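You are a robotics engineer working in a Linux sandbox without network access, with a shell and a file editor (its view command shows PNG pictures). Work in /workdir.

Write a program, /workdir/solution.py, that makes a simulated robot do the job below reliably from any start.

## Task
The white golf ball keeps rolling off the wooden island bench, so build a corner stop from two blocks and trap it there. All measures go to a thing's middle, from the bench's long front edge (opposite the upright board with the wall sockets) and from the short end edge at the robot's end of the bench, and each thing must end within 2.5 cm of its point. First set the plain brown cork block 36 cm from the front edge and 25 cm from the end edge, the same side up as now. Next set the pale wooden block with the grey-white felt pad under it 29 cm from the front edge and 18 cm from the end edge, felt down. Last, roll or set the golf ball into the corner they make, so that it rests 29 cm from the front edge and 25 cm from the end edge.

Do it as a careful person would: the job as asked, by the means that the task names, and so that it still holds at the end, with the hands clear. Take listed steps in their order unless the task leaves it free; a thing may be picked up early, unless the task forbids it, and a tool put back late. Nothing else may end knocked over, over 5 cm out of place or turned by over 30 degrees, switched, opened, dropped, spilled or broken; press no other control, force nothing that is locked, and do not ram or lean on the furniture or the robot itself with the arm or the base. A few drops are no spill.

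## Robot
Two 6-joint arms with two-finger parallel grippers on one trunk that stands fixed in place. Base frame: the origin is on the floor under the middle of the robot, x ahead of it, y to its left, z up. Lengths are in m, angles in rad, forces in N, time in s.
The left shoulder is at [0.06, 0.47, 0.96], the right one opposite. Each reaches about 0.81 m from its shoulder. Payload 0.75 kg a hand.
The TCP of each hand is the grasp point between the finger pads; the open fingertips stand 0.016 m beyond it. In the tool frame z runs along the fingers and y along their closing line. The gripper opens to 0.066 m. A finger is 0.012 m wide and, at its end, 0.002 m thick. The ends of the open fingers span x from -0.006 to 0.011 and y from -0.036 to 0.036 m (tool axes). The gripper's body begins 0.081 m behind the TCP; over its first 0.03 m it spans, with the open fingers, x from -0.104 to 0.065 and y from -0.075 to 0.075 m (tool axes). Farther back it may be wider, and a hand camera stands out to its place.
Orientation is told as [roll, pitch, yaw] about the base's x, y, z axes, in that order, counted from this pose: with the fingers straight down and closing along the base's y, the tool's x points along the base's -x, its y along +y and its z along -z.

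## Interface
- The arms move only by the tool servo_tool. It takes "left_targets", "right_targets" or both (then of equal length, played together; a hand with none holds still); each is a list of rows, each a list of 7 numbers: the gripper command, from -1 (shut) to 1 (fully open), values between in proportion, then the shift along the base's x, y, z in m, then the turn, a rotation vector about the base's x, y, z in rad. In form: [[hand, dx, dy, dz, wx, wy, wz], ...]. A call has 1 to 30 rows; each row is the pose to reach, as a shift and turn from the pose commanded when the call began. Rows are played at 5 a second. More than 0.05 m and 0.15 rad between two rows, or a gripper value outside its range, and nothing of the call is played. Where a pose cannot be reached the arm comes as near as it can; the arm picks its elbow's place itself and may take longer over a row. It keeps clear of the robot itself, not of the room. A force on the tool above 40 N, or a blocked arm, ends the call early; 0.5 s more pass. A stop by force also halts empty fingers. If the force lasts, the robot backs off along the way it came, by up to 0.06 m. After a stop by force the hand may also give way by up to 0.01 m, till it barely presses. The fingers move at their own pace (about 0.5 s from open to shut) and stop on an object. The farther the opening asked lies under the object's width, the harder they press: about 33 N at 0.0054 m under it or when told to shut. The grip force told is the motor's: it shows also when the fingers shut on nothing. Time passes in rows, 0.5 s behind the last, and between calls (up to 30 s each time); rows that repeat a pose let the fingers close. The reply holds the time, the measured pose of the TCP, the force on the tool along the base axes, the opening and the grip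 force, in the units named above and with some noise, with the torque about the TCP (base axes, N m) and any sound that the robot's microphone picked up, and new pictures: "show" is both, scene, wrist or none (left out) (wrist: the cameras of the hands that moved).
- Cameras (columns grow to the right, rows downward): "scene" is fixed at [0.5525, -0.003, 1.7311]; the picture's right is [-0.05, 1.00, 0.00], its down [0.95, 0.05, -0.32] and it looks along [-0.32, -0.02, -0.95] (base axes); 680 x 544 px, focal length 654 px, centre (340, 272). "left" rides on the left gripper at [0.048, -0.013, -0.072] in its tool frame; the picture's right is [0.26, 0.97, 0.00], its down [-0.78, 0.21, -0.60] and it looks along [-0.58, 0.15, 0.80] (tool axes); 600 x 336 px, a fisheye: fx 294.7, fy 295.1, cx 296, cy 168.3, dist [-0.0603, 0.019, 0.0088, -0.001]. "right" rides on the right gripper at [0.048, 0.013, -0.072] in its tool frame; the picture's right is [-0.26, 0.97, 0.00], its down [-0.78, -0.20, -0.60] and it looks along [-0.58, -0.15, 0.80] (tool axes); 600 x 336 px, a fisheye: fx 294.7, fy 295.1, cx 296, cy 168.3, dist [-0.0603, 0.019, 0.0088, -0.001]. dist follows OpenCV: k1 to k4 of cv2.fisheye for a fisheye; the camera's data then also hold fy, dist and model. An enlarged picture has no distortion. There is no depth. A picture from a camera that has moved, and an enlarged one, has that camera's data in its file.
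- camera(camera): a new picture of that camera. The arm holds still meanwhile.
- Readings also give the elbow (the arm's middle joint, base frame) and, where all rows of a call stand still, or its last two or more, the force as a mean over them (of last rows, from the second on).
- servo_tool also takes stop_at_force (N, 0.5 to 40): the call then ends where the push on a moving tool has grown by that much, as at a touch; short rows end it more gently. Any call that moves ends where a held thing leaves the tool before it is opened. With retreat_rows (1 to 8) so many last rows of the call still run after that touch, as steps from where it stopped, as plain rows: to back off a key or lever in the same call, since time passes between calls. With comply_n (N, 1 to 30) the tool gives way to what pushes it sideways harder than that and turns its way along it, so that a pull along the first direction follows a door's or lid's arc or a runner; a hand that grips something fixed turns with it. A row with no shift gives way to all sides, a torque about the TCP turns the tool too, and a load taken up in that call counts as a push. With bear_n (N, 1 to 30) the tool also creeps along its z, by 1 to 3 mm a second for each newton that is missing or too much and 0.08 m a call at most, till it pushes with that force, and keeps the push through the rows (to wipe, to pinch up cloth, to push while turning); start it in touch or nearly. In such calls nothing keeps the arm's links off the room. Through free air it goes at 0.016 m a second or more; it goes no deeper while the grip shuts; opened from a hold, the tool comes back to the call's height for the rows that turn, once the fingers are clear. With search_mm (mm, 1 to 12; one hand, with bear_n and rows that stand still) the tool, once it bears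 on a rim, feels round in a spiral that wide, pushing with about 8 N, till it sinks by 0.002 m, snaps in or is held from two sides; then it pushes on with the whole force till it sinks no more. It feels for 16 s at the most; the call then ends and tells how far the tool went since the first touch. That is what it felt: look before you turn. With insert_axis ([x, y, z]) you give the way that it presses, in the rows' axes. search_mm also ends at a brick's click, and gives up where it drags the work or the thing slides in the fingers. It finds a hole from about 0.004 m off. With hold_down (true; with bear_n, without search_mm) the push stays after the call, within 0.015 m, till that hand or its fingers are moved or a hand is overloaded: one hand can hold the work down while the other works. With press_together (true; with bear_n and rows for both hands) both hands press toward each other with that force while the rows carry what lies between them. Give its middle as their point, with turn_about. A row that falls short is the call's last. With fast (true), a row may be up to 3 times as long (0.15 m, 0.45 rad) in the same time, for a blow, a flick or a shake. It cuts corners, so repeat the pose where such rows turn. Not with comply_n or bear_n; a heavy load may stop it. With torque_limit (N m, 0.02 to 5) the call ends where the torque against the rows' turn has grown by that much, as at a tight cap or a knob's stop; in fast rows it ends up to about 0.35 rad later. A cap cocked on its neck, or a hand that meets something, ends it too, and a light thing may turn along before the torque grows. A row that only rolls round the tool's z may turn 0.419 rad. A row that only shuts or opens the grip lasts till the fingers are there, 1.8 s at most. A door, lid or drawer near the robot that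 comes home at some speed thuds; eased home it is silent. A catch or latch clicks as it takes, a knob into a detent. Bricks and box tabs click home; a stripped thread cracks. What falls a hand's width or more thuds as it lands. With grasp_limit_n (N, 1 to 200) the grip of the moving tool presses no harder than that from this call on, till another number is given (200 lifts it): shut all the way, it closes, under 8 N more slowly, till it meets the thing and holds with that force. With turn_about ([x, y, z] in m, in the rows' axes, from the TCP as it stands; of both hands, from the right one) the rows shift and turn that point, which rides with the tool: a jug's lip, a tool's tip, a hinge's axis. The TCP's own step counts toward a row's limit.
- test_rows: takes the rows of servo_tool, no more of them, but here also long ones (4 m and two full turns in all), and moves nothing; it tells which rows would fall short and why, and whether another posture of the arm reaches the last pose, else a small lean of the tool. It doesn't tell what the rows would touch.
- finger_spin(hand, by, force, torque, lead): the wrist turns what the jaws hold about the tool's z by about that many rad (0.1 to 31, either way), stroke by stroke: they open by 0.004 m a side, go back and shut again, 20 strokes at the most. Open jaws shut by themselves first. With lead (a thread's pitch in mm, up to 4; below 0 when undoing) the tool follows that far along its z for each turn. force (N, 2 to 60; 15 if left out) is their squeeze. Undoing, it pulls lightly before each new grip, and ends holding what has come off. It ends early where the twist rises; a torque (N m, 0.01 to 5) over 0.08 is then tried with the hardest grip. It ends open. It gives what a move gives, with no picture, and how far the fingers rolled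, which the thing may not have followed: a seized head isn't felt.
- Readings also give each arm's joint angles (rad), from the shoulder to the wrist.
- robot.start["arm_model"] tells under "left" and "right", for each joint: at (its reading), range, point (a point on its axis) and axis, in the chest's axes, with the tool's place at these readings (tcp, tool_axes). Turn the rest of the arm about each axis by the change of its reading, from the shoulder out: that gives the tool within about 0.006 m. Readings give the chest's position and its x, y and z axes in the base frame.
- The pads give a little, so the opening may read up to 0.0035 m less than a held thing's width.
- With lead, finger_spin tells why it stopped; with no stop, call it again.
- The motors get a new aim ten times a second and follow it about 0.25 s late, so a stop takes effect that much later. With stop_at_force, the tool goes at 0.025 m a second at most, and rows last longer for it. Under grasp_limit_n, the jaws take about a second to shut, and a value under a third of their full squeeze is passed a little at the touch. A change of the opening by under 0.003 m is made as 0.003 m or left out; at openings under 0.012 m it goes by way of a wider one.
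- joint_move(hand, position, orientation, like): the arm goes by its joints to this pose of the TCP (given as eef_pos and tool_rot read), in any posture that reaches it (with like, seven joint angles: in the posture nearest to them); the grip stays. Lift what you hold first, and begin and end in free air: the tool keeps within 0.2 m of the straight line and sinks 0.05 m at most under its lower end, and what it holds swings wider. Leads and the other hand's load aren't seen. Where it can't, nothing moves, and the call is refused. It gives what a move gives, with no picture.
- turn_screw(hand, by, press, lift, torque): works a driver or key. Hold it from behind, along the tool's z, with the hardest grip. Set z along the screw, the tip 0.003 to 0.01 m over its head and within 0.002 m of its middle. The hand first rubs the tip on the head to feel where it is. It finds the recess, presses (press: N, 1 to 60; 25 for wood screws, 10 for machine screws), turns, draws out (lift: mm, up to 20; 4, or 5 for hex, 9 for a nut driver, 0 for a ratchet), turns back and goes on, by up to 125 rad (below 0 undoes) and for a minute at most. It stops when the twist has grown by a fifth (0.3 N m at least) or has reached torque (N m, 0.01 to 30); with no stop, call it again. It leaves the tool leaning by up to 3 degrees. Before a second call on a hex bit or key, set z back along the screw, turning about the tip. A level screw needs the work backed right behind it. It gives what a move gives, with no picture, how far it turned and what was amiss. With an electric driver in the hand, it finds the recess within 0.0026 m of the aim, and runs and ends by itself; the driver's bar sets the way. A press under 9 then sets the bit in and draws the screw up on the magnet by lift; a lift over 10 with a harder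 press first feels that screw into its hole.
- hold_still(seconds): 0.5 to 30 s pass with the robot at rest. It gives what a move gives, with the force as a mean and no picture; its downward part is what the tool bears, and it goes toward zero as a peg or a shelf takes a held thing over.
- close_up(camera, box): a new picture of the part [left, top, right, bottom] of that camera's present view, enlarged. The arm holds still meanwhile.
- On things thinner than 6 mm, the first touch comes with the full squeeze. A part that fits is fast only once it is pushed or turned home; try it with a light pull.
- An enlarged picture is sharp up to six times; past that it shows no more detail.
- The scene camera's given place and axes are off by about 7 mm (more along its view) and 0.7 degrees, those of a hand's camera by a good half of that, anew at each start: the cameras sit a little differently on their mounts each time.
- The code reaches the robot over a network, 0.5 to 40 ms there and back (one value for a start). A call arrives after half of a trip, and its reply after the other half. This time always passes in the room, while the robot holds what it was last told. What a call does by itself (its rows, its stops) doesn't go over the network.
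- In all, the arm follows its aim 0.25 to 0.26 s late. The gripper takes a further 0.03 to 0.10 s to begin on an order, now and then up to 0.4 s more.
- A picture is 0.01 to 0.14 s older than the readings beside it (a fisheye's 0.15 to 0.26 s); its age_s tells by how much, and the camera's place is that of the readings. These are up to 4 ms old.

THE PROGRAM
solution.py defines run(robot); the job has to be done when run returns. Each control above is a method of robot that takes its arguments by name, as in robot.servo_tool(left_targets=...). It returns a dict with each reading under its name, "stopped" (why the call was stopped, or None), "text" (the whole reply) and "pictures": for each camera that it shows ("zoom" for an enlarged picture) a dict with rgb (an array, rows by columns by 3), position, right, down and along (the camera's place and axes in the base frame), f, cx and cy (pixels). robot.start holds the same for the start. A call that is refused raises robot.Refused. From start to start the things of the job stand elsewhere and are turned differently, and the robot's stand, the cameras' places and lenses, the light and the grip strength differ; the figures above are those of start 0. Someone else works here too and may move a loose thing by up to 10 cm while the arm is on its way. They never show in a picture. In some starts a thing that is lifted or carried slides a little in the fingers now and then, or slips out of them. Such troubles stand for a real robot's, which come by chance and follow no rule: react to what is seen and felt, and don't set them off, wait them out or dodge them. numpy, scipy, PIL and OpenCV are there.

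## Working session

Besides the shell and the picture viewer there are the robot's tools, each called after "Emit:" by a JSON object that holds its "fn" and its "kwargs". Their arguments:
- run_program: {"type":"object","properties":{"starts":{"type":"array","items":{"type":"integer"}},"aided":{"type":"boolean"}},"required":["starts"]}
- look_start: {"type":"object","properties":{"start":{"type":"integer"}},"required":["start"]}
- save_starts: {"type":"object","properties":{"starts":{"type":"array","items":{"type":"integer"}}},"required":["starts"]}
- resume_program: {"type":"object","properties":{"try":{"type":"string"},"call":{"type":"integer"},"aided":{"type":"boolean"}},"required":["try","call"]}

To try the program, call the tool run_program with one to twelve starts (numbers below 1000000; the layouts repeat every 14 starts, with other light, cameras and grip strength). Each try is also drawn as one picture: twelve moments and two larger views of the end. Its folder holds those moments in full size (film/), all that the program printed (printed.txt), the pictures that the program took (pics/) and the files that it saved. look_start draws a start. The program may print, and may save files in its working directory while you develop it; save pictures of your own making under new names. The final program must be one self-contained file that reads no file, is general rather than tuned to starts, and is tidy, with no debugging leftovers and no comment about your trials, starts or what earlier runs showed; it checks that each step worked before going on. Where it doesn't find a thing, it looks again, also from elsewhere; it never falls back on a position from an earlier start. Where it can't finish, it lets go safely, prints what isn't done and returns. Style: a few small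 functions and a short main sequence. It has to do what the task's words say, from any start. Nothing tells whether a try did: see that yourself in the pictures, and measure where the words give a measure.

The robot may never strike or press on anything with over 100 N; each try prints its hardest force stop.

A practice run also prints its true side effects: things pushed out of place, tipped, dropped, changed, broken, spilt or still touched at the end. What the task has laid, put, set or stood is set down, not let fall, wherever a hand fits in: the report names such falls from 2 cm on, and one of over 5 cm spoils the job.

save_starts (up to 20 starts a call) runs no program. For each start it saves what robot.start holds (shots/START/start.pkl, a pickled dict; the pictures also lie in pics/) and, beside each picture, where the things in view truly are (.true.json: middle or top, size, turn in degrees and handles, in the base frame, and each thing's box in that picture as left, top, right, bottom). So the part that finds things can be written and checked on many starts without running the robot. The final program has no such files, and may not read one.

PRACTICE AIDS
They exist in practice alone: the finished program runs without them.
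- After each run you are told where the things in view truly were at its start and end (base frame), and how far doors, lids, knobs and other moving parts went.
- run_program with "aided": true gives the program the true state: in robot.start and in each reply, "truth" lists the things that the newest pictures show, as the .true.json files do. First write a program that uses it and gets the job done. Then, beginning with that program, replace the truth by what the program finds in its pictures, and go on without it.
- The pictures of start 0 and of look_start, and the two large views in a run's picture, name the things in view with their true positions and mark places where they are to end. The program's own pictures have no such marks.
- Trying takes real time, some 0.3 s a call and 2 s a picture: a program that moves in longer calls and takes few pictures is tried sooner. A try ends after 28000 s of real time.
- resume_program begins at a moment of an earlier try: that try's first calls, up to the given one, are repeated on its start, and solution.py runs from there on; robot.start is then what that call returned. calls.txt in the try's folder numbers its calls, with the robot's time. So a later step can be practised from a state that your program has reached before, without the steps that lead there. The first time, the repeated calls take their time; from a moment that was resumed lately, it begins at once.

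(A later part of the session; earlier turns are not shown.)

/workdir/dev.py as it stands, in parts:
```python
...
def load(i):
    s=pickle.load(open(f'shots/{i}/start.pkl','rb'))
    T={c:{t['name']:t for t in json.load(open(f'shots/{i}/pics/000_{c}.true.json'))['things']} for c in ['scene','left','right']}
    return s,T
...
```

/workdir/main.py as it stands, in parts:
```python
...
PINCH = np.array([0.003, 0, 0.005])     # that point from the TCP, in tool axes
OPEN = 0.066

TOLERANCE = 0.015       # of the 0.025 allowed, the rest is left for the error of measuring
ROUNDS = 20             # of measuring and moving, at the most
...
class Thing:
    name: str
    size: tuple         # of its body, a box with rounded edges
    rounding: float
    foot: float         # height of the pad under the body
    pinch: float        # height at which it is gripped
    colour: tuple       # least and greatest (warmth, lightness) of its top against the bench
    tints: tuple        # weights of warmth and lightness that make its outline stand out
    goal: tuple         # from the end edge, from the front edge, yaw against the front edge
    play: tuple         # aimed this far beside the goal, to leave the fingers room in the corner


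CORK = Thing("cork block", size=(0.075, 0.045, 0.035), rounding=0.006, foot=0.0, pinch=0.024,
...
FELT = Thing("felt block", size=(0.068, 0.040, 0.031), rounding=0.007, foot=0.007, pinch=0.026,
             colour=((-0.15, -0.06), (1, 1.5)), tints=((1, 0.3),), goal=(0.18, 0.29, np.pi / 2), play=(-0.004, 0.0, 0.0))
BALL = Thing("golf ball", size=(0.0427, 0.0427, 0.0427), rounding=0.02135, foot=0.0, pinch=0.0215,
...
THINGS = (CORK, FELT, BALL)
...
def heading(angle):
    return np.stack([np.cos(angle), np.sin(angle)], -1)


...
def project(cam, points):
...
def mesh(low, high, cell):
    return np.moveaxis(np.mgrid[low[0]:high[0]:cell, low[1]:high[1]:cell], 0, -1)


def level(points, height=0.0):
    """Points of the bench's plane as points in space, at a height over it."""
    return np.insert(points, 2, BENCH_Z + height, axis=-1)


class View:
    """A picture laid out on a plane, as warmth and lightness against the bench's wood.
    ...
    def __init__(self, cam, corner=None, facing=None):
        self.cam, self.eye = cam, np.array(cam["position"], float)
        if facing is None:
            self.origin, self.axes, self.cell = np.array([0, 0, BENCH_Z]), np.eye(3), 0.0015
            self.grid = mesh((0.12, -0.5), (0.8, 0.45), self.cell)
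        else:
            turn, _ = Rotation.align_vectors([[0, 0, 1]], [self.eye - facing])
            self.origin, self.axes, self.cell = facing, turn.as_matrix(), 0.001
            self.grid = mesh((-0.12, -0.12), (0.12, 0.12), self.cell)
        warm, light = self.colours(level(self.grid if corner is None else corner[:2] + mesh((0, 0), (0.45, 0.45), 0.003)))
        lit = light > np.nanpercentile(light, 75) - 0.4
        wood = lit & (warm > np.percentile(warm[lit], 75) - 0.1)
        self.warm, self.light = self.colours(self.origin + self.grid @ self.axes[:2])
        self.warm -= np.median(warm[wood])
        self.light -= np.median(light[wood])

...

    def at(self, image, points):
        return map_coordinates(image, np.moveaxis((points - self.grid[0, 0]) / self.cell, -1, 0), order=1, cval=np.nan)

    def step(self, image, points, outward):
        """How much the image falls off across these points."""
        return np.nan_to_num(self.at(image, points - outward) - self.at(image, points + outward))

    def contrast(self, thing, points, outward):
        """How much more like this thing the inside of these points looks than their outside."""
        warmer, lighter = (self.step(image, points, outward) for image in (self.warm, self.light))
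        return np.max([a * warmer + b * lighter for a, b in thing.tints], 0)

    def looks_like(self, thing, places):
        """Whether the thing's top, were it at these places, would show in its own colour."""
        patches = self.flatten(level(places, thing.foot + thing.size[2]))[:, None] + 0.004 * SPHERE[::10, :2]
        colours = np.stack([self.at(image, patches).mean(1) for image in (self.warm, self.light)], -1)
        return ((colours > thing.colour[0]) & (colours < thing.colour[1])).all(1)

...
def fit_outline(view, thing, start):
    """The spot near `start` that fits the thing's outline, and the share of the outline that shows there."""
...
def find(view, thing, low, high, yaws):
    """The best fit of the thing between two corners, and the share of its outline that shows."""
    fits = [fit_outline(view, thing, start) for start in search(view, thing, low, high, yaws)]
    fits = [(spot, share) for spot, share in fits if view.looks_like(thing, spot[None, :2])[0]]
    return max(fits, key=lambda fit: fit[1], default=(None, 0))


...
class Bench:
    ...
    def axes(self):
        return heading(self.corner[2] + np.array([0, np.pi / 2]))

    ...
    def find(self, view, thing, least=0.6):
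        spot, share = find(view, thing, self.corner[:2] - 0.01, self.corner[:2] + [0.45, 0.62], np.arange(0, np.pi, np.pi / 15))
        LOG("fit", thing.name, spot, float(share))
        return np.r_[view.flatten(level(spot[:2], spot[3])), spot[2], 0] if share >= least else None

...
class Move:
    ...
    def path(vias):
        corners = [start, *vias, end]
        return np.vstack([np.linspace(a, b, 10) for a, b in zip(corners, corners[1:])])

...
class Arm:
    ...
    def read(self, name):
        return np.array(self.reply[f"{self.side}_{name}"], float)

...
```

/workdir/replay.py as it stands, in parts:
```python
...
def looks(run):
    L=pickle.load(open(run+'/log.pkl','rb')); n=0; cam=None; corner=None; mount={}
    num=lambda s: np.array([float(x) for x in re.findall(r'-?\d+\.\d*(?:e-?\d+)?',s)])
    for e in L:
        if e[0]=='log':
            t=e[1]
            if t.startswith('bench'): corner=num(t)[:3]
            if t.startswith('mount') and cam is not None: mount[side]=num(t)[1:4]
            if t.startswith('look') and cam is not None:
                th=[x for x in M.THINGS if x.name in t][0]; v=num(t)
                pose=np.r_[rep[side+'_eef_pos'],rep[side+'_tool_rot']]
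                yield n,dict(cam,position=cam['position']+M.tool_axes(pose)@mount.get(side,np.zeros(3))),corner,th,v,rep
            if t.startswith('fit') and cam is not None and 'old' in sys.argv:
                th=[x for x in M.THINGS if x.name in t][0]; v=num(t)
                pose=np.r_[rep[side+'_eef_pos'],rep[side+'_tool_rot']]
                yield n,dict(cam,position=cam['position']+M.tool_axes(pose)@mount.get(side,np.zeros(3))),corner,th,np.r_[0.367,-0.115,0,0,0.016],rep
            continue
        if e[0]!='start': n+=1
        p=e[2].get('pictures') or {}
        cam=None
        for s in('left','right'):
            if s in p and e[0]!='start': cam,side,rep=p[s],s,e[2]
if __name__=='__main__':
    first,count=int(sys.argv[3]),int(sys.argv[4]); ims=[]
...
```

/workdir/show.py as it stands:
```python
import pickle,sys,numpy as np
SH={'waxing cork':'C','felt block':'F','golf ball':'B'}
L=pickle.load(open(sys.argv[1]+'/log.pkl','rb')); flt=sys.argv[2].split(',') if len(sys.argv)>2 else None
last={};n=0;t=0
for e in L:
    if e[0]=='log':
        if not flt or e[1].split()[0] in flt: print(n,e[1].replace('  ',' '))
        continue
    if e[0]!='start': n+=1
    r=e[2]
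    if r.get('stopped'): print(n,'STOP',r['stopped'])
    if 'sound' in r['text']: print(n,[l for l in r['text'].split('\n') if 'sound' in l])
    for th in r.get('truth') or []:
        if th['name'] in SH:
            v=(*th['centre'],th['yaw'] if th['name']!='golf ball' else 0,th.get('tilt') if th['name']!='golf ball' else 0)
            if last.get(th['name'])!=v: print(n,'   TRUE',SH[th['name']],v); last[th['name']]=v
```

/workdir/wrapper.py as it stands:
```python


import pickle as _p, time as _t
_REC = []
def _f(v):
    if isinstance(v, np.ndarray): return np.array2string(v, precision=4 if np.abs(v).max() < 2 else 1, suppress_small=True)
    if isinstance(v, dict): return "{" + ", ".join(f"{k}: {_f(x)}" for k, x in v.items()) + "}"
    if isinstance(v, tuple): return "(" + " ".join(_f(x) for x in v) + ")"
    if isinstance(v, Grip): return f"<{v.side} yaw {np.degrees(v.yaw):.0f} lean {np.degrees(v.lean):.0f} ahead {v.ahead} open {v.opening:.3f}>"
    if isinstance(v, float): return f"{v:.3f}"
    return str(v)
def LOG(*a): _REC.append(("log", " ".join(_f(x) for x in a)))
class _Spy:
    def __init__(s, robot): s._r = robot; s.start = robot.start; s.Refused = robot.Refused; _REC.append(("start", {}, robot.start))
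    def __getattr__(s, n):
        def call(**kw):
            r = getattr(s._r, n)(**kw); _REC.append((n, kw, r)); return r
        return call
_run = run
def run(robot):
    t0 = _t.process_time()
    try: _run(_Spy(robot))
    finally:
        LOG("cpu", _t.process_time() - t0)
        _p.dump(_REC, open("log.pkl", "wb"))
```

Emit:
{"fn": "run_program", "kwargs": {"starts": [27,28,46,50,16,57], "aided": true}}

```text
start 27: the program ran to its end; ended at 283 s after 165 calls; force stops 0; side effects: none; picture: runs/012_start27/film.png
truly, at the start (base frame, m): waxing cork middle [0.385, -0.166, 0.897], turned -90.0 degrees; island bench top top [1.4, 0.105, 0.88], turned -90.0 degrees; felt block middle [0.344, 0.11, 0.899], turned 0.0 degrees; golf ball middle [0.329, -0.017, 0.901], turned 21.0 degrees; pack charger middle [0.45, 0.315, 0.906], turned 0.0 degrees; cell test button middle [0.615, 0.265, 0.962], slid to -0.0 (shut 0.0, open 0.005); cell tester probe middle [0.65, 0.356, 1.1], turned to 0.0 degrees (shut 0.0, open 90.0); pack charger cord middle [0.513, 0.467, 0.919]; cell tester middle [0.65, 0.298, 0.952], turned 0.0 degrees; green d cell middle [0.7, 0.105, 0.91], turned 0.0 degrees; pack charger plug middle [0.54, 0.535, 1.01], turned 0.0 degrees
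truly, at the end (base frame, m): waxing cork middle [0.552, 0.133, 0.897], turned -1.0 degrees; island bench top top [1.4, 0.105, 0.88], turned -90.0 degrees; felt block middle [0.477, 0.063, 0.899], turned -88.0 degrees; golf ball middle [0.552, 0.057, 0.901], turned 66.0 degrees
truly, parts that move: cell test button slides from 0 (shut) to 5 (open) mm: -0 at the start, -0 to -0 on the way, -0 at the end; cell tester probe turns from 0 (shut) to 90 (open) degrees: 0 at the start, 0 to 0 on the way, 0 at the end; batteries drawer slides from 0 (shut) to 336 (open) mm: 0 at the start, 0 to 0 on the way, 0 at the end; soldering station switch turns from 0 (shut) to 50 (open) degrees: -0 at the start, -0 to -0 on the way, -0 at the end
Looking again: the cork block is not where it was
Done.

start 28: the program ran to its end; ended at 185 s after 106 calls; force stops 0; side effects: none; picture: runs/012_start28/film.png
truly, at the start (base frame, m): waxing cork middle [0.398, -0.098, 0.897], turned -90.0 degrees; island bench top top [1.4, 0.055, 0.88], turned -90.0 degrees; felt block middle [0.371, 0.046, 0.899], turned 0.0 degrees; golf ball middle [0.328, -0.019, 0.901], turned 151.0 degrees; pack charger middle [0.45, 0.265, 0.906], turned 0.0 degrees; cell test button middle [0.615, 0.215, 0.962], slid to -0.0 (shut 0.0, open 0.005); pack charger cord middle [0.513, 0.417, 0.919]; cell tester probe middle [0.65, 0.306, 1.1], turned to 0.0 degrees (shut 0.0, open 90.0); cell tester middle [0.65, 0.248, 0.952], turned 0.0 degrees
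truly, at the end (base frame, m): waxing cork middle [0.549, 0.087, 0.897], turned 2.0 degrees; island bench top top [1.4, 0.055, 0.88], turned -90.0 degrees; felt block middle [0.476, 0.013, 0.899], turned -90.0 degrees; golf ball middle [0.551, 0.011, 0.901], turned 141.0 degrees
truly, parts that move: cell test button slides from 0 (shut) to 5 (open) mm: -0 at the start, -0 to -0 on the way, -0 at the end; cell tester probe turns from 0 (shut) to 90 (open) degrees: 0 at the start, 0 to 0 on the way, 0 at the end; soldering station switch turns from 0 (shut) to 50 (open) degrees: -0 at the start, -0 to -0 on the way, -0 at the end
Done.

start 46: the program ran to its end; ended at 263 s after 150 calls; force stops 0; side effects: none; picture: runs/012_start46/film.png
truly, at the start (base frame, m): waxing cork middle [0.333, -0.239, 0.897], turned -90.0 degrees; island bench top top [1.35, 0.055, 0.88], turned -90.0 degrees; felt block middle [0.303, 0.099, 0.899], turned 0.0 degrees; golf ball middle [0.294, 0.034, 0.901], turned -122.0 degrees; pack charger middle [0.4, 0.265, 0.906], turned 0.0 degrees; cell test button middle [0.565, 0.215, 0.962], slid to -0.0 (shut 0.0, open 0.005); cell tester probe middle [0.6, 0.306, 1.1], turned to 0.0 degrees (shut 0.0, open 90.0); cell tester middle [0.6, 0.248, 0.952], turned 0.0 degrees; pack charger cord middle [0.463, 0.417, 0.919]; green d cell middle [0.65, 0.055, 0.91], turned 0.0 degrees
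truly, at the end (base frame, m): waxing cork middle [0.499, 0.087, 0.897], turned 1.0 degrees; island bench top top [1.35, 0.055, 0.88], turned -90.0 degrees; felt block middle [0.43, 0.016, 0.899], turned -92.0 degrees; golf ball middle [0.499, 0.01, 0.901], turned -148.0 degrees; pack charger middle [0.4, 0.265, 0.906], turned 0.0 degrees
truly, parts that move: cell test button slides from 0 (shut) to 5 (open) mm: -0 at the start, -0 to -0 on the way, -0 at the end; cell tester probe turns from 0 (shut) to 90 (open) degrees: 0 at the start, 0 to 0 on the way, 0 at the end; batteries drawer slides from 0 (shut) to 336 (open) mm: 0 at the start, 0 to 0 on the way, 0 at the end; soldering station switch turns from 0 (shut) to 50 (open) degrees: -0 at the start, -0 to -0 on the way, -0 at the end
Done.

start 50: the program ran to its end; ended at 449 s after 215 calls; force stops 0; side effects: none; picture: runs/012_start50/film.png
truly, at the start (base frame, m): waxing cork middle [0.351, -0.188, 0.897], turned -90.0 degrees; island bench top top [1.35, 0.055, 0.88], turned -90.0 degrees; felt block middle [0.3, 0.137, 0.899], turned 0.0 degrees; golf ball middle [0.342, -0.014, 0.901], turned 162.0 degrees; pack charger middle [0.4, 0.265, 0.906], turned 0.0 degrees; cell test button middle [0.565, 0.215, 0.962], slid to -0.0 (shut 0.0, open 0.005); cell tester probe middle [0.6, 0.306, 1.1], turned to 0.0 degrees (shut 0.0, open 90.0); pack charger cord middle [0.463, 0.417, 0.919]; cell tester middle [0.6, 0.248, 0.952], turned 0.0 degrees; green d cell middle [0.65, 0.055, 0.91], turned 0.0 degrees
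truly, at the end (base frame, m): waxing cork middle [0.496, 0.088, 0.897], turned 2.0 degrees; island bench top top [1.35, 0.055, 0.88], turned -90.0 degrees; felt block middle [0.3, 0.137, 0.899], turned 0.0 degrees; golf ball middle [0.342, -0.014, 0.901], turned 162.0 degrees; pack charger middle [0.4, 0.265, 0.906], turned 0.0 degrees
truly, parts that move: cell test button slides from 0 (shut) to 5 (open) mm: -0 at the start, -0 to -0 on the way, -0 at the end; cell tester probe turns from 0 (shut) to 90 (open) degrees: 0 at the start, 0 to 0 on the way, 0 at the end; batteries drawer slides from 0 (shut) to 336 (open) mm: 0 at the start, 0 to 0 on the way, 0 at the end; soldering station switch turns from 0 (shut) to 50 (open) degrees: -0 at the start, -0 to -0 on the way, -0 at the end
Looking again: the right hand finds the cork block away from where the scene camera shows it
Looking again: the cork block is not where it was
Looking again: the left hand finds the felt block away from where the scene camera shows it
Looking again: the left hand finds the felt block away from where the scene camera shows it
Looking again: the left hand finds the felt block away from where the scene camera shows it
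Looking again: the left hand finds the felt block away from where the scene camera shows it
Looking again: the left hand finds the felt block away from where the scene camera shows it
Looking again: the left hand finds the felt block away from where the scene camera shows it
Looking again: the left hand finds the felt block away from where the scene camera shows it
Looking again: the left hand finds the felt block away from where the scene camera shows it
Looking again: the left hand finds the felt block away from where the scene camera shows it
Looking again: the left hand finds the felt block away from where the scene camera shows it
Looking again: the left hand finds the felt block away from where the scene camera shows it
Looking again: the left hand finds the felt block away from where the scene camera shows it
Looking again: the left hand finds the felt block away from where the scene camera shows it
Not done: felt block, golf ball

start 16: the program ran to its end; ended at 192 s after 112 calls; force stops 0; side effects: none; picture: runs/012_start16/film.png
truly, at the start (base frame, m): waxing cork middle [0.365, -0.113, 0.897], turned -90.0 degrees; island bench top top [1.35, 0.055, 0.88], turned -90.0 degrees; felt block middle [0.329, 0.06, 0.899], turned 0.0 degrees; golf ball middle [0.353, -0.033, 0.901], turned 176.0 degrees; pack charger middle [0.4, 0.265, 0.906], turned 0.0 degrees; cell test button middle [0.565, 0.215, 0.962], slid to -0.0 (shut 0.0, open 0.005); cell tester probe middle [0.6, 0.306, 1.1], turned to 0.0 degrees (shut 0.0, open 90.0); pack charger cord middle [0.463, 0.417, 0.919]; cell tester middle [0.6, 0.248, 0.952], turned 0.0 degrees; pack charger plug middle [0.49, 0.485, 1.01], turned 0.0 degrees; green d cell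 middle [0.65, 0.055, 0.91], turned 0.0 degrees
truly, at the end (base frame, m): waxing cork middle [0.498, 0.084, 0.897], turned -1.0 degrees; island bench top top [1.35, 0.055, 0.88], turned -90.0 degrees; felt block middle [0.431, 0.016, 0.899], turned -90.0 degrees; golf ball middle [0.499, 0.014, 0.901], turned 163.0 degrees; pack charger middle [0.4, 0.265, 0.906], turned 0.0 degrees
truly, parts that move: cell test button slides from 0 (shut) to 5 (open) mm: -0 at the start, -0 to -0 on the way, -0 at the end; cell tester probe turns from 0 (shut) to 90 (open) degrees: 0 at the start, 0 to 0 on the way, 0 at the end; soldering station switch turns from 0 (shut) to 50 (open) degrees: -0 at the start, -0 to -0 on the way, -0 at the end
Done.

start 57: the program ran to its end; ended at 211 s after 120 calls; force stops 0; side effects: none; picture: runs/012_start57/film.png
truly, at the start (base frame, m): waxing cork middle [0.389, -0.072, 0.897], turned -90.0 degrees; island bench top top [1.35, 0.155, 0.88], turned -90.0 degrees; felt block middle [0.295, 0.078, 0.899], turned 0.0 degrees; golf ball middle [0.426, 0.039, 0.901], turned -173.0 degrees; pack charger middle [0.4, 0.365, 0.906], turned 0.0 degrees; cell test button middle [0.565, 0.315, 0.962], slid to -0.0 (shut 0.0, open 0.005); cell tester probe middle [0.6, 0.406, 1.1], turned to 0.0 degrees (shut 0.0, open 90.0); cell tester middle [0.6, 0.348, 0.952], turned 0.0 degrees; pack charger cord middle [0.463, 0.517, 0.919]; green d cell middle [0.65, 0.155, 0.91], turned 0.0 degrees
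truly, at the end (base frame, m): waxing cork middle [0.508, 0.187, 0.897], turned 2.0 degrees; island bench top top [1.35, 0.155, 0.88], turned -90.0 degrees; felt block middle [0.431, 0.117, 0.899], turned -91.0 degrees; golf ball middle [0.507, 0.111, 0.901], turned -132.0 degrees; pack charger middle [0.4, 0.365, 0.906], turned 0.0 degrees
truly, parts that move: cell test button slides from 0 (shut) to 5 (open) mm: -0 at the start, -0 to -0 on the way, -0 at the end; cell tester probe turns from 0 (shut) to 90 (open) degrees: 0 at the start, 0 to 0 on the way, 0 at the end
Looking again: the felt block is not where it was
Done.
```

```bash
cd /workdir && python3 score.py 'runs/012*'
```

```text
runs/012_start16 112 calls |  
  3 C l -90/35>-0/35 off(-4,10,-6) grip(0,-0,-1) w0.044 | c(-3,-2) 
  39 F l -0/15>-90/15 off(2,16,-2) grip(0,0,-1) w0.039 | c(-3,-2) f(1,2) 
  76 B r 26/0>18/30 off(-5,15,-2) grip(1,-1,-2) w0.039 | c(-3,-2) f(1,2) g(-2,-1)
runs/012_start27 165 calls |  
  3 C r 90/0>134/0 [13 C moved 95,-10,0] [14 share 0.00] |  
  18 C r 105/0>134/0 off(-0,-4,-1) grip(2,1,-4) w0.044 |  
  56 C l -43/30>-1/30 off(1,-4,0) grip(2,-1,0) w0.044 | c(4,-1) 
  91 F l -2/20>-91/20 off(2,-5,-2) grip(0,0,-0) w0.039 | c(4,-1) f(-1,0) 
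  126 B l -32/5>8/35 off(1,-5,-1) grip(-1,2,3) w0.041 | c(4,-1) f(-1,0) g(3,-7)
runs/012_start28 106 calls |  
  3 C l -90/35>-0/35 off(-3,-6,-2) grip(-2,-2,-0) w0.044 | c(1,4) 
  37 F l -0/30>-90/30 off(-1,-6,1) grip(-0,1,-0) w0.039 | c(1,4) f(-2,0) 
  71 B r 30/0>25/35 off(0,1,-3) grip(-0,-1,-2) w0.040 | c(1,4) f(-2,0) g(3,-3)
runs/012_start46 150 calls |  
  3 C r 90/0>90/0 off(-6,-13,-2) grip(-0,0,-1) w0.044 |  
  41 C l -90/15>0/15 off(-3,-14,-7) grip(0,-2,1) w0.044 | c(3,6) 
  77 F l 0/15>-90/15 off(2,-14,-2) grip(-1,-1,-2) w0.039 | c(3,6) f(3,5) 
  114 B r 37/5>10/30 off(-4,-13,-5) grip(2,-0,1) w0.041 | c(3,6) f(3,5) g(2,-2)
runs/012_start50 215 calls |  
  3 C r 89/0>135/0 |  
  9 C r 88/0>135/0 off(-6,32,-4) [22 C moved 4,0,0] grip(0,-0,0) w0.044 |  
  45 C l -40/35>-0/35 [49 C moved -12,-82,-1] [51 share 0.00] |  
  53 C r 137/0>135/0 off(-10,32,-2) grip(-2,1,-1) w0.044 |  
  89 C l -46/35>-0/35 off(-12,18,1) grip(-0,1,-1) w0.045 | c(-1,7) 
  125 F l -0/15>-90/15 | c(-1,7) 
  131 F l -0/25>-90/25 | c(-1,7) 
  137 F l -0/30>-90/30 | c(-1,7) 
  145 F l -0/20>-90/20 | c(-1,7) 
  151 F l -0/30>-90/30 | c(-1,7) 
  159 F l -0/20>-90/20 | c(-1,7) 
  165 F l -0/30>-90/30 | c(-1,7) 
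  173 F l -0/20>-90/20 [176 share 0.59] | c(-1,7) 
  179 F l -0/30>-90/30 | c(-1,7) 
  187 F l -0/20>-90/20 | c(-1,7) 
  193 F l -0/30>-90/30 | c(-1,7) 
  201 F l -0/20>-90/20 | c(-1,7) 
  207 F l -0/30>-90/30 | c(-1,7)
runs/012_start57 120 calls |  
  3 C l -91/30>-1/30 off(9,-4,-6) [16 C moved 4,0,1] grip(2,-0,0) w0.044 | c(5,2) 
  37 F l -0/0>-91/0 [43 F moved 41,41,0] [44 share 0.00] | c(5,2) 
  48 F l 3/0>-91/0 off(12,0,-3) grip(0,0,-2) w0.039 | c(5,2) f(-1,2) 
  85 B l -79/10>-39/10 off(12,-5,-5) grip(0,-2,-0) w0.040 | c(5,2) f(-1,2) g(4,-5)
```

```bash
cd /workdir && python3 replay.py runs/012_start50 pics/m.png 125 6 | cut -c1-150; python3 show.py runs/012_start50 look,bench | awk '$1>=125 && $1<=150' | cut -c1-220
```

```text
128 felt block [ 0.3176  0.1285 -0.0922  0.0069] 0.78
134 felt block [ 0.345   0.1255 -0.1263 -0.003 ] 0.73
140 felt block [ 0.3099  0.1276 -0.1129  0.009 ] 0.89
148 felt block [ 0.3438  0.1277 -0.0989 -0.0038] 0.63
154 felt block [ 0.3099  0.1276 -0.1105  0.009 ] 0.88
162 felt block [ 0.3443  0.128  -0.1204 -0.0045] 0.59
125 bench [ 0.2537 -0.3033 -0.001 ] {cork block: ([0.2491 0.3671] [0.5032 0.0636 0.0481 0.  ]), felt block: ([0.0495 0.4153] [ 0.3036 0.112 -0.0032 0.  ]), golf ball: ([0.0932 0.2642] [ 0.3471 -0.0391 -0.0178 0.  ])}
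128 look felt block [ 0.2917 0.1302 -0.0763 0.0011] 0.048
131 bench [ 0.2537 -0.3033 -0.001 ] {cork block: ([0.249 0.3671] [0.5031 0.0636 0.049 0.  ]), felt block: ([0.0496 0.4154] [ 0.3037 0.1121 -0.0046 0.  ]), golf ball: ([0.0932 0.2642] [ 0.3472 -0.0391 -0.0177 0.  ])}
134 look felt block [ 0.3177 0.1285 -0.0777 0.0011] 0.048
137 bench [ 0.2537 -0.3033 -0.001 ] {cork block: ([0.2491 0.3671] [0.5032 0.0636 0.048 0.  ]), felt block: ([0.0495 0.4153] [ 0.3037 0.112 -0.0034 0.  ]), golf ball: ([0.0932 0.2642] [ 0.3472 -0.0391 -0.0075 0.  ])}
140 look felt block [ 0.3442 0.1255 -0.0765 0.0011] 0.048
145 bench [ 0.2537 -0.3033 -0.001 ] {cork block: ([0.249 0.3671] [0.503 0.0636 0.0492 0.  ]), felt block: ([0.0495 0.4153] [ 0.3036 0.112 -0.0037 0.  ]), golf ball: ([0.0932 0.2643] [ 0.3472 -0.0391 -0.0077 0.  ])}
148 look felt block [ 0.3098 0.1275 -0.0768 0.0011] 0.048
```

View /workdir/pics/m.png

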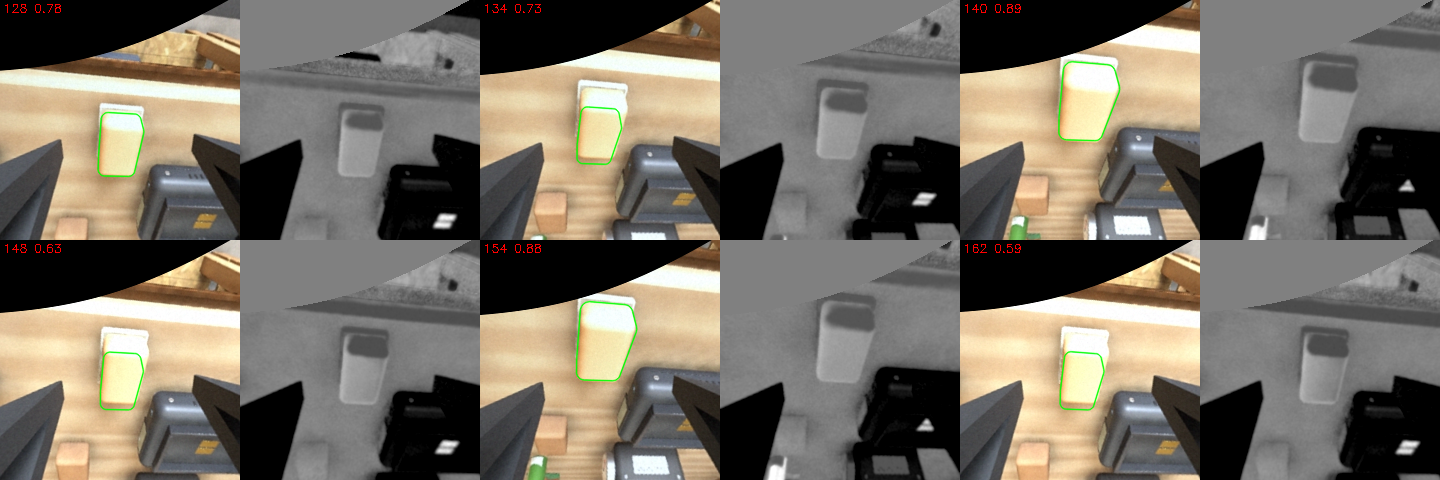

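```bash
cd /workdir && cat > t19.py <<'EOF'
import sys,glob,pickle,re,os,numpy as np
import replay as RP, main as M
from multiprocessing import Pool
num=lambda s: np.array([float(x) for x in re.findall(r'-?\d+\.\d*(?:e-?\d+)?',s)])
if not os.path.exists('looks.pkl'):
    S=[]
    for run in sorted(glob.glob('runs/0*')):
        if int(run[5:8])<10: continue
        logs=[e[1] for e in pickle.load(open(run+'/log.pkl','rb')) if e[0]=='log']
        fits=[num(b) for a,b in zip(logs,logs[1:]) if a.startswith('look')]
        LK=list(RP.looks(run))
        for j,((n,cam,corner,th,v,rep),f) in enumerate(zip(LK,fits)):
            ok=f[-1]>.62 and (v[4]==0 or (j+1<len(LK) and LK[j+1][4][4]==0 and fits[j+1][-1]>.6))
            if 'start50' in run and n>=125 and run[5:8]=='012': ok=True; f=np.array([.311,.127,-.1,.008,1])
            if ok and (v[4]>0 or n%2): S.append((f'{run[5:]}:{n}',cam,corner,M.THINGS.index(th),v,f[:4]))
    pickle.dump(S,open('looks.pkl','wb'))
S=pickle.load(open('looks.pkl','rb'))
def SET(t,**k):
    for a,b in k.items(): object.__setattr__(t,a,b)
ONLY=(0,1,2); GAINS=(1,'hot','blown',0.55)
for a in sys.argv[1:]: exec(a)
def one(i):
    tag,cam,corner,k,v,ref=S[i]; th=M.THINGS[k]; out=[]
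    if k not in ONLY: return []
    for gi,g in enumerate(GAINS):
        if isinstance(g,str):
            p=M.project(cam,M.level(ref[:2]+0.06*M.heading(np.arange(0,6.28,.1)))).astype(int); p=p[(p>=0).all(1)&(p<[600,336]).all(1)]
            g=max(1,{'hot':215,'blown':235}[g]/np.percentile(cam['rgb'][p[:,1],p[:,0],1],70))
        c=dict(cam,rgb=np.clip(cam['rgb']*float(g)+np.random.RandomState(i).randn(*cam['rgb'].shape)*3*(g<1),0,255).astype(np.uint8))
        near,reach=v[:4],v[4]; view=M.View(c,corner,M.level(near[:2],0.02))
        f,sh=M.find(view,th,near[:2]-reach,near[:2]+reach,near[2]+np.array([0,-.15,.15])) if reach else M.fit_outline(view,th,near)
        e=(f[:2]-ref[:2])@np.array([M.heading(ref[2]),M.heading(ref[2]+np.pi/2)]).T*1e3 if f is not None else (99,99)
        out.append((i,k,reach>0,gi,sh,*np.abs(e)))
    return out
if __name__=='__main__':
    E=np.array(sum(Pool(2).map(one,range(len(S))),[]),float)
    for k in ONLY:
        for first in(1,0):
            s=''
            for gi,g in enumerate(GAINS):
                e=E[(E[:,1]==k)&(E[:,2]==first)&(E[:,3]==gi)]; acc=e[:,4]>=.5; bad=acc&((e[:,5]>10)|(e[:,6]>4))
                s+=f' | {g}: miss {(~acc).sum()} bad {bad.sum()} p90 {np.percentile(e[acc,5:],90,axis=0).round(1)}'
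            print('CFB'[k],'first' if first else 'track',len(e),s)
    print([ (S[int(e[0])][0],int(e[3])) for e in E if e[3]<1 and (e[4]<.5 or e[5]>10 or e[6]>4)])
EOF
export OMP_NUM_THREADS=1; time python3 t19.py; python3 t19.py 'ONLY=(1,)' 'SET(M.FELT,tints=((1,.3),(0,.8)),colour=((-.4,-.06),(1,1.5)))'
```

```text
C first 32  | 1: miss 0 bad 6 p90 [24.6  6.3] | hot: miss 1 bad 5 p90 [20.3  6.1] | blown: miss 1 bad 5 p90 [20.5  6.1] | 0.55: miss 0 bad 6 p90 [24.6  7.5]
C track 40  | 1: miss 8 bad 1 p90 [0.4 0.1] | hot: miss 9 bad 0 p90 [0.2 0.1] | blown: miss 8 bad 1 p90 [0.3 0.1] | 0.55: miss 9 bad 0 p90 [0.5 0.2]
F first 32  | 1: miss 0 bad 6 p90 [32.4  3.8] | hot: miss 0 bad 6 p90 [32.4  3.8] | blown: miss 0 bad 10 p90 [32.5  3.8] | 0.55: miss 0 bad 3 p90 [9.2 2.2]
F track 21  | 1: miss 0 bad 0 p90 [0.1 0.1] | hot: miss 0 bad 0 p90 [0.4 0.1] | blown: miss 0 bad 0 p90 [1.4 0.1] | 0.55: miss 0 bad 0 p90 [0.5 0.2]
B first 17  | 1: miss 0 bad 0 p90 [0.1 0.1] | hot: miss 0 bad 0 p90 [0.4 0.2] | blown: miss 0 bad 0 p90 [0.6 0.3] | 0.55: miss 0 bad 0 p90 [0.1 0.1]
B track 31  | 1: miss 0 bad 0 p90 [0.1 0.1] | hot: miss 0 bad 0 p90 [0.4 0.2] | blown: miss 0 bad 0 p90 [0.4 0.2] | 0.55: miss 0 bad 0 p90 [0.1 0.1]
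[('010_start6:9', 0), ('010_start8:77', 0), ('011_start12:37', 0), ('011_start12:43', 0), ('011_start12:45', 0), ('011_start13:36', 0), ('011_start13:39', 0), ('011_start13:45', 0), ('012_start27:59', 0), ('012_start27:61', 0), ('012_start27:63', 0), ('012_start27:65', 0), ('012_start50:56', 0), ('012_start50:92', 0), ('012_start50:95', 0), ('012_start50:134', 0), ('012_start50:148', 0), ('012_start50:162', 0), ('012_start50:176', 0), ('012_start50:190', 0), ('012_start50:204', 0)]
F first 32  | 1: miss 0 bad 5 p90 [12.8  2.1] | hot: miss 0 bad 6 p90 [12.4  2.1] | blown: miss 0 bad 2 p90 [8.3 2. ] | 0.55: miss 0 bad 5 p90 [12.4  2.1]
F track 21  | 1: miss 0 bad 0 p90 [1.5 0.7] | hot: miss 0 bad 0 p90 [1.2 0.3] | blown: miss 0 bad 0 p90 [1.  0.4] | 0.55: miss 0 bad 0 p90 [1.7 0.5]
[('010_start5:70', 0), ('010_start9:73', 0), ('010_start9:110', 0), ('011_start10:41', 0), ('012_start28:40', 0)]
real	0m39.503s
user	1m15.698s
sys	0m0.620s
```

```bash
cd /workdir && sed -i 's/np.abs(v).max() < 2 else/np.abs(v).max() < 7 else/' wrapper.py && cp main.py main_v2.py && python3 - <<'EOF'
s=open('main.py').read()
a=s.index('        warm, light = self.colours(level('); b=s.index('    def at(self')
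s=s[:a]+'''        warm, light, _ = self.colours(level(self.grid if corner is None else corner[:2] + mesh((0, 0), (0.45, 0.45), 0.003)))
        lit = light > np.nanpercentile(light, 75) - 0.4
        wood = lit & (warm > np.percentile(warm[lit], 75) - 0.1)
        self.warm, self.light, self.glare = self.colours(self.origin + self.grid @ self.axes[:2])
        self.warm -= np.median(warm[wood])
        self.light -= np.median(light[wood])

    def colours(self, points):
        """Warmth, lightness and glare at these points. Glare is where overexposure has bleached the warmth."""
        rgb = cv2.GaussianBlur(self.cam["rgb"].astype(np.float32), (0, 0), 0.7)
        rgb = cv2.remap(rgb, project(self.cam, points).astype(np.float32), None, cv2.INTER_LINEAR, borderValue=(np.nan,) * 3)
        green, blue = np.log(rgb[..., 1] + 8), np.log(rgb[..., 2] + 8)
        return green - blue, green, np.clip((rgb[..., 1] - GL[0]) / GL[1], 0, 1) * np.clip((rgb[..., 2] - GL[2]) / GL[3], 0, 1)

'''+s[b:]
s=s.replace('''        warmer, lighter = (self.step(image, points, outward) for image in (self.warm, self.light))
        return np.max([a * warmer + b * lighter for a, b in thing.tints], 0)
''','''        warmer, lighter = (self.step(image, points, outward) for image in (self.warm + thing.bleach * self.glare, self.light))
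        return np.max([a * warmer + b * lighter for a, b in thing.tints], 0)
''').replace("for image in (self.warm, self.light)], -1)","for image in (self.warm + thing.bleach * self.glare, self.light)], -1)")
s=s.replace('''in the corner
''','''in the corner
    bleach: float = 0.0     # warmth that it loses in glare
''',1).replace("tints=((1, 0.3),),","tints=((1, 0.3),), bleach=0.3,").replace("OPEN = 0.066\n","OPEN = 0.066\nGL=(235,15,190,60)\n")
open('main.py','w').write(s)
s=open('t19.py').read()
s=s.replace("S=pickle.load(open('looks.pkl','rb'))","S=[s for s in pickle.load(open('looks.pkl','rb')) if abs(s[4][2])<1.99 and abs(s[5][2])<1.99]")
open('t19.py','w').write(s)
EOF
export OMP_NUM_THREADS=1; python3 t19.py;  python3 t19.py 'ONLY=(1,)' 'M.GL=(225,25,190,60)';python3 t19.py 'ONLY=(1,)' 'M.GL=(235,15,0,1)' 'SET(M.FELT,bleach=.2)'; python3 t19.py 'ONLY=(1,)' 'M.GL=(0,1,205,50)' 'SET(M.FELT,bleach=.3)'
```

```text
C first 27  | 1: miss 0 bad 1 p90 [0.4 0.1] | hot: miss 0 bad 1 p90 [0.4 0.1] | blown: miss 0 bad 1 p90 [0.5 0.1] | 0.55: miss 0 bad 1 p90 [0.9 0.3]
C track 32  | 1: miss 1 bad 0 p90 [0.2 0.1] | hot: miss 1 bad 0 p90 [0.2 0.1] | blown: miss 1 bad 0 p90 [0.2 0.1] | 0.55: miss 1 bad 0 p90 [0.5 0.2]
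F first 32  | 1: miss 0 bad 0 p90 [4.1 1.5] | hot: miss 0 bad 0 p90 [4.1 1.5] | blown: miss 0 bad 0 p90 [4.6 1.5] | 0.55: miss 0 bad 5 p90 [29.5  3.5]
F track 21  | 1: miss 0 bad 0 p90 [0.1 0.1] | hot: miss 0 bad 0 p90 [0.5 0.1] | blown: miss 0 bad 0 p90 [0.6 0.2] | 0.55: miss 0 bad 0 p90 [0.4 0.2]
B first 17  | 1: miss 0 bad 0 p90 [0.1 0.1] | hot: miss 0 bad 0 p90 [0.4 0.2] | blown: miss 0 bad 0 p90 [0.6 0.3] | 0.55: miss 0 bad 0 p90 [0.2 0.1]
B track 31  | 1: miss 0 bad 0 p90 [0.1 0.1] | hot: miss 0 bad 0 p90 [0.4 0.2] | blown: miss 0 bad 0 p90 [0.4 0.2] | 0.55: miss 0 bad 0 p90 [0.1 0.1]
[('010_start6:9', 0), ('010_start8:77', 0)]
F first 32  | 1: miss 0 bad 0 p90 [4.3 1.6] | hot: miss 0 bad 0 p90 [4.3 1.6] | blown: miss 0 bad 0 p90 [4.6 1.5] | 0.55: miss 0 bad 5 p90 [29.5  3.5]
F track 21  | 1: miss 0 bad 0 p90 [0.1 0.1] | hot: miss 0 bad 0 p90 [0.6 0.1] | blown: miss 0 bad 0 p90 [0.7 0.1] | 0.55: miss 0 bad 0 p90 [0.4 0.2]
[]
F first 32  | 1: miss 0 bad 0 p90 [4.3 1.8] | hot: miss 0 bad 1 p90 [4.4 1.8] | blown: miss 0 bad 4 p90 [12.1  2. ] | 0.55: miss 0 bad 5 p90 [29.5  3.5]
F track 21  | 1: miss 0 bad 0 p90 [0.1 0.1] | hot: miss 0 bad 0 p90 [1.1 0.2] | blown: miss 0 bad 0 p90 [1.7 0.3] | 0.55: miss 0 bad 0 p90 [0.4 0.2]
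[]
F first 32  | 1: miss 0 bad 0 p90 [3.5 1.6] | hot: miss 0 bad 0 p90 [3.9 1.6] | blown: miss 0 bad 1 p90 [4.  1.7] | 0.55: miss 0 bad 5 p90 [29.5  3.5]
F track 21  | 1: miss 0 bad 0 p90 [0.1 0.1] | hot: miss 0 bad 0 p90 [0.7 0.1] | blown: miss 0 bad 0 p90 [0.8 0.1] | 0.55: miss 0 bad 0 p90 [0.4 0.2]
[]
```

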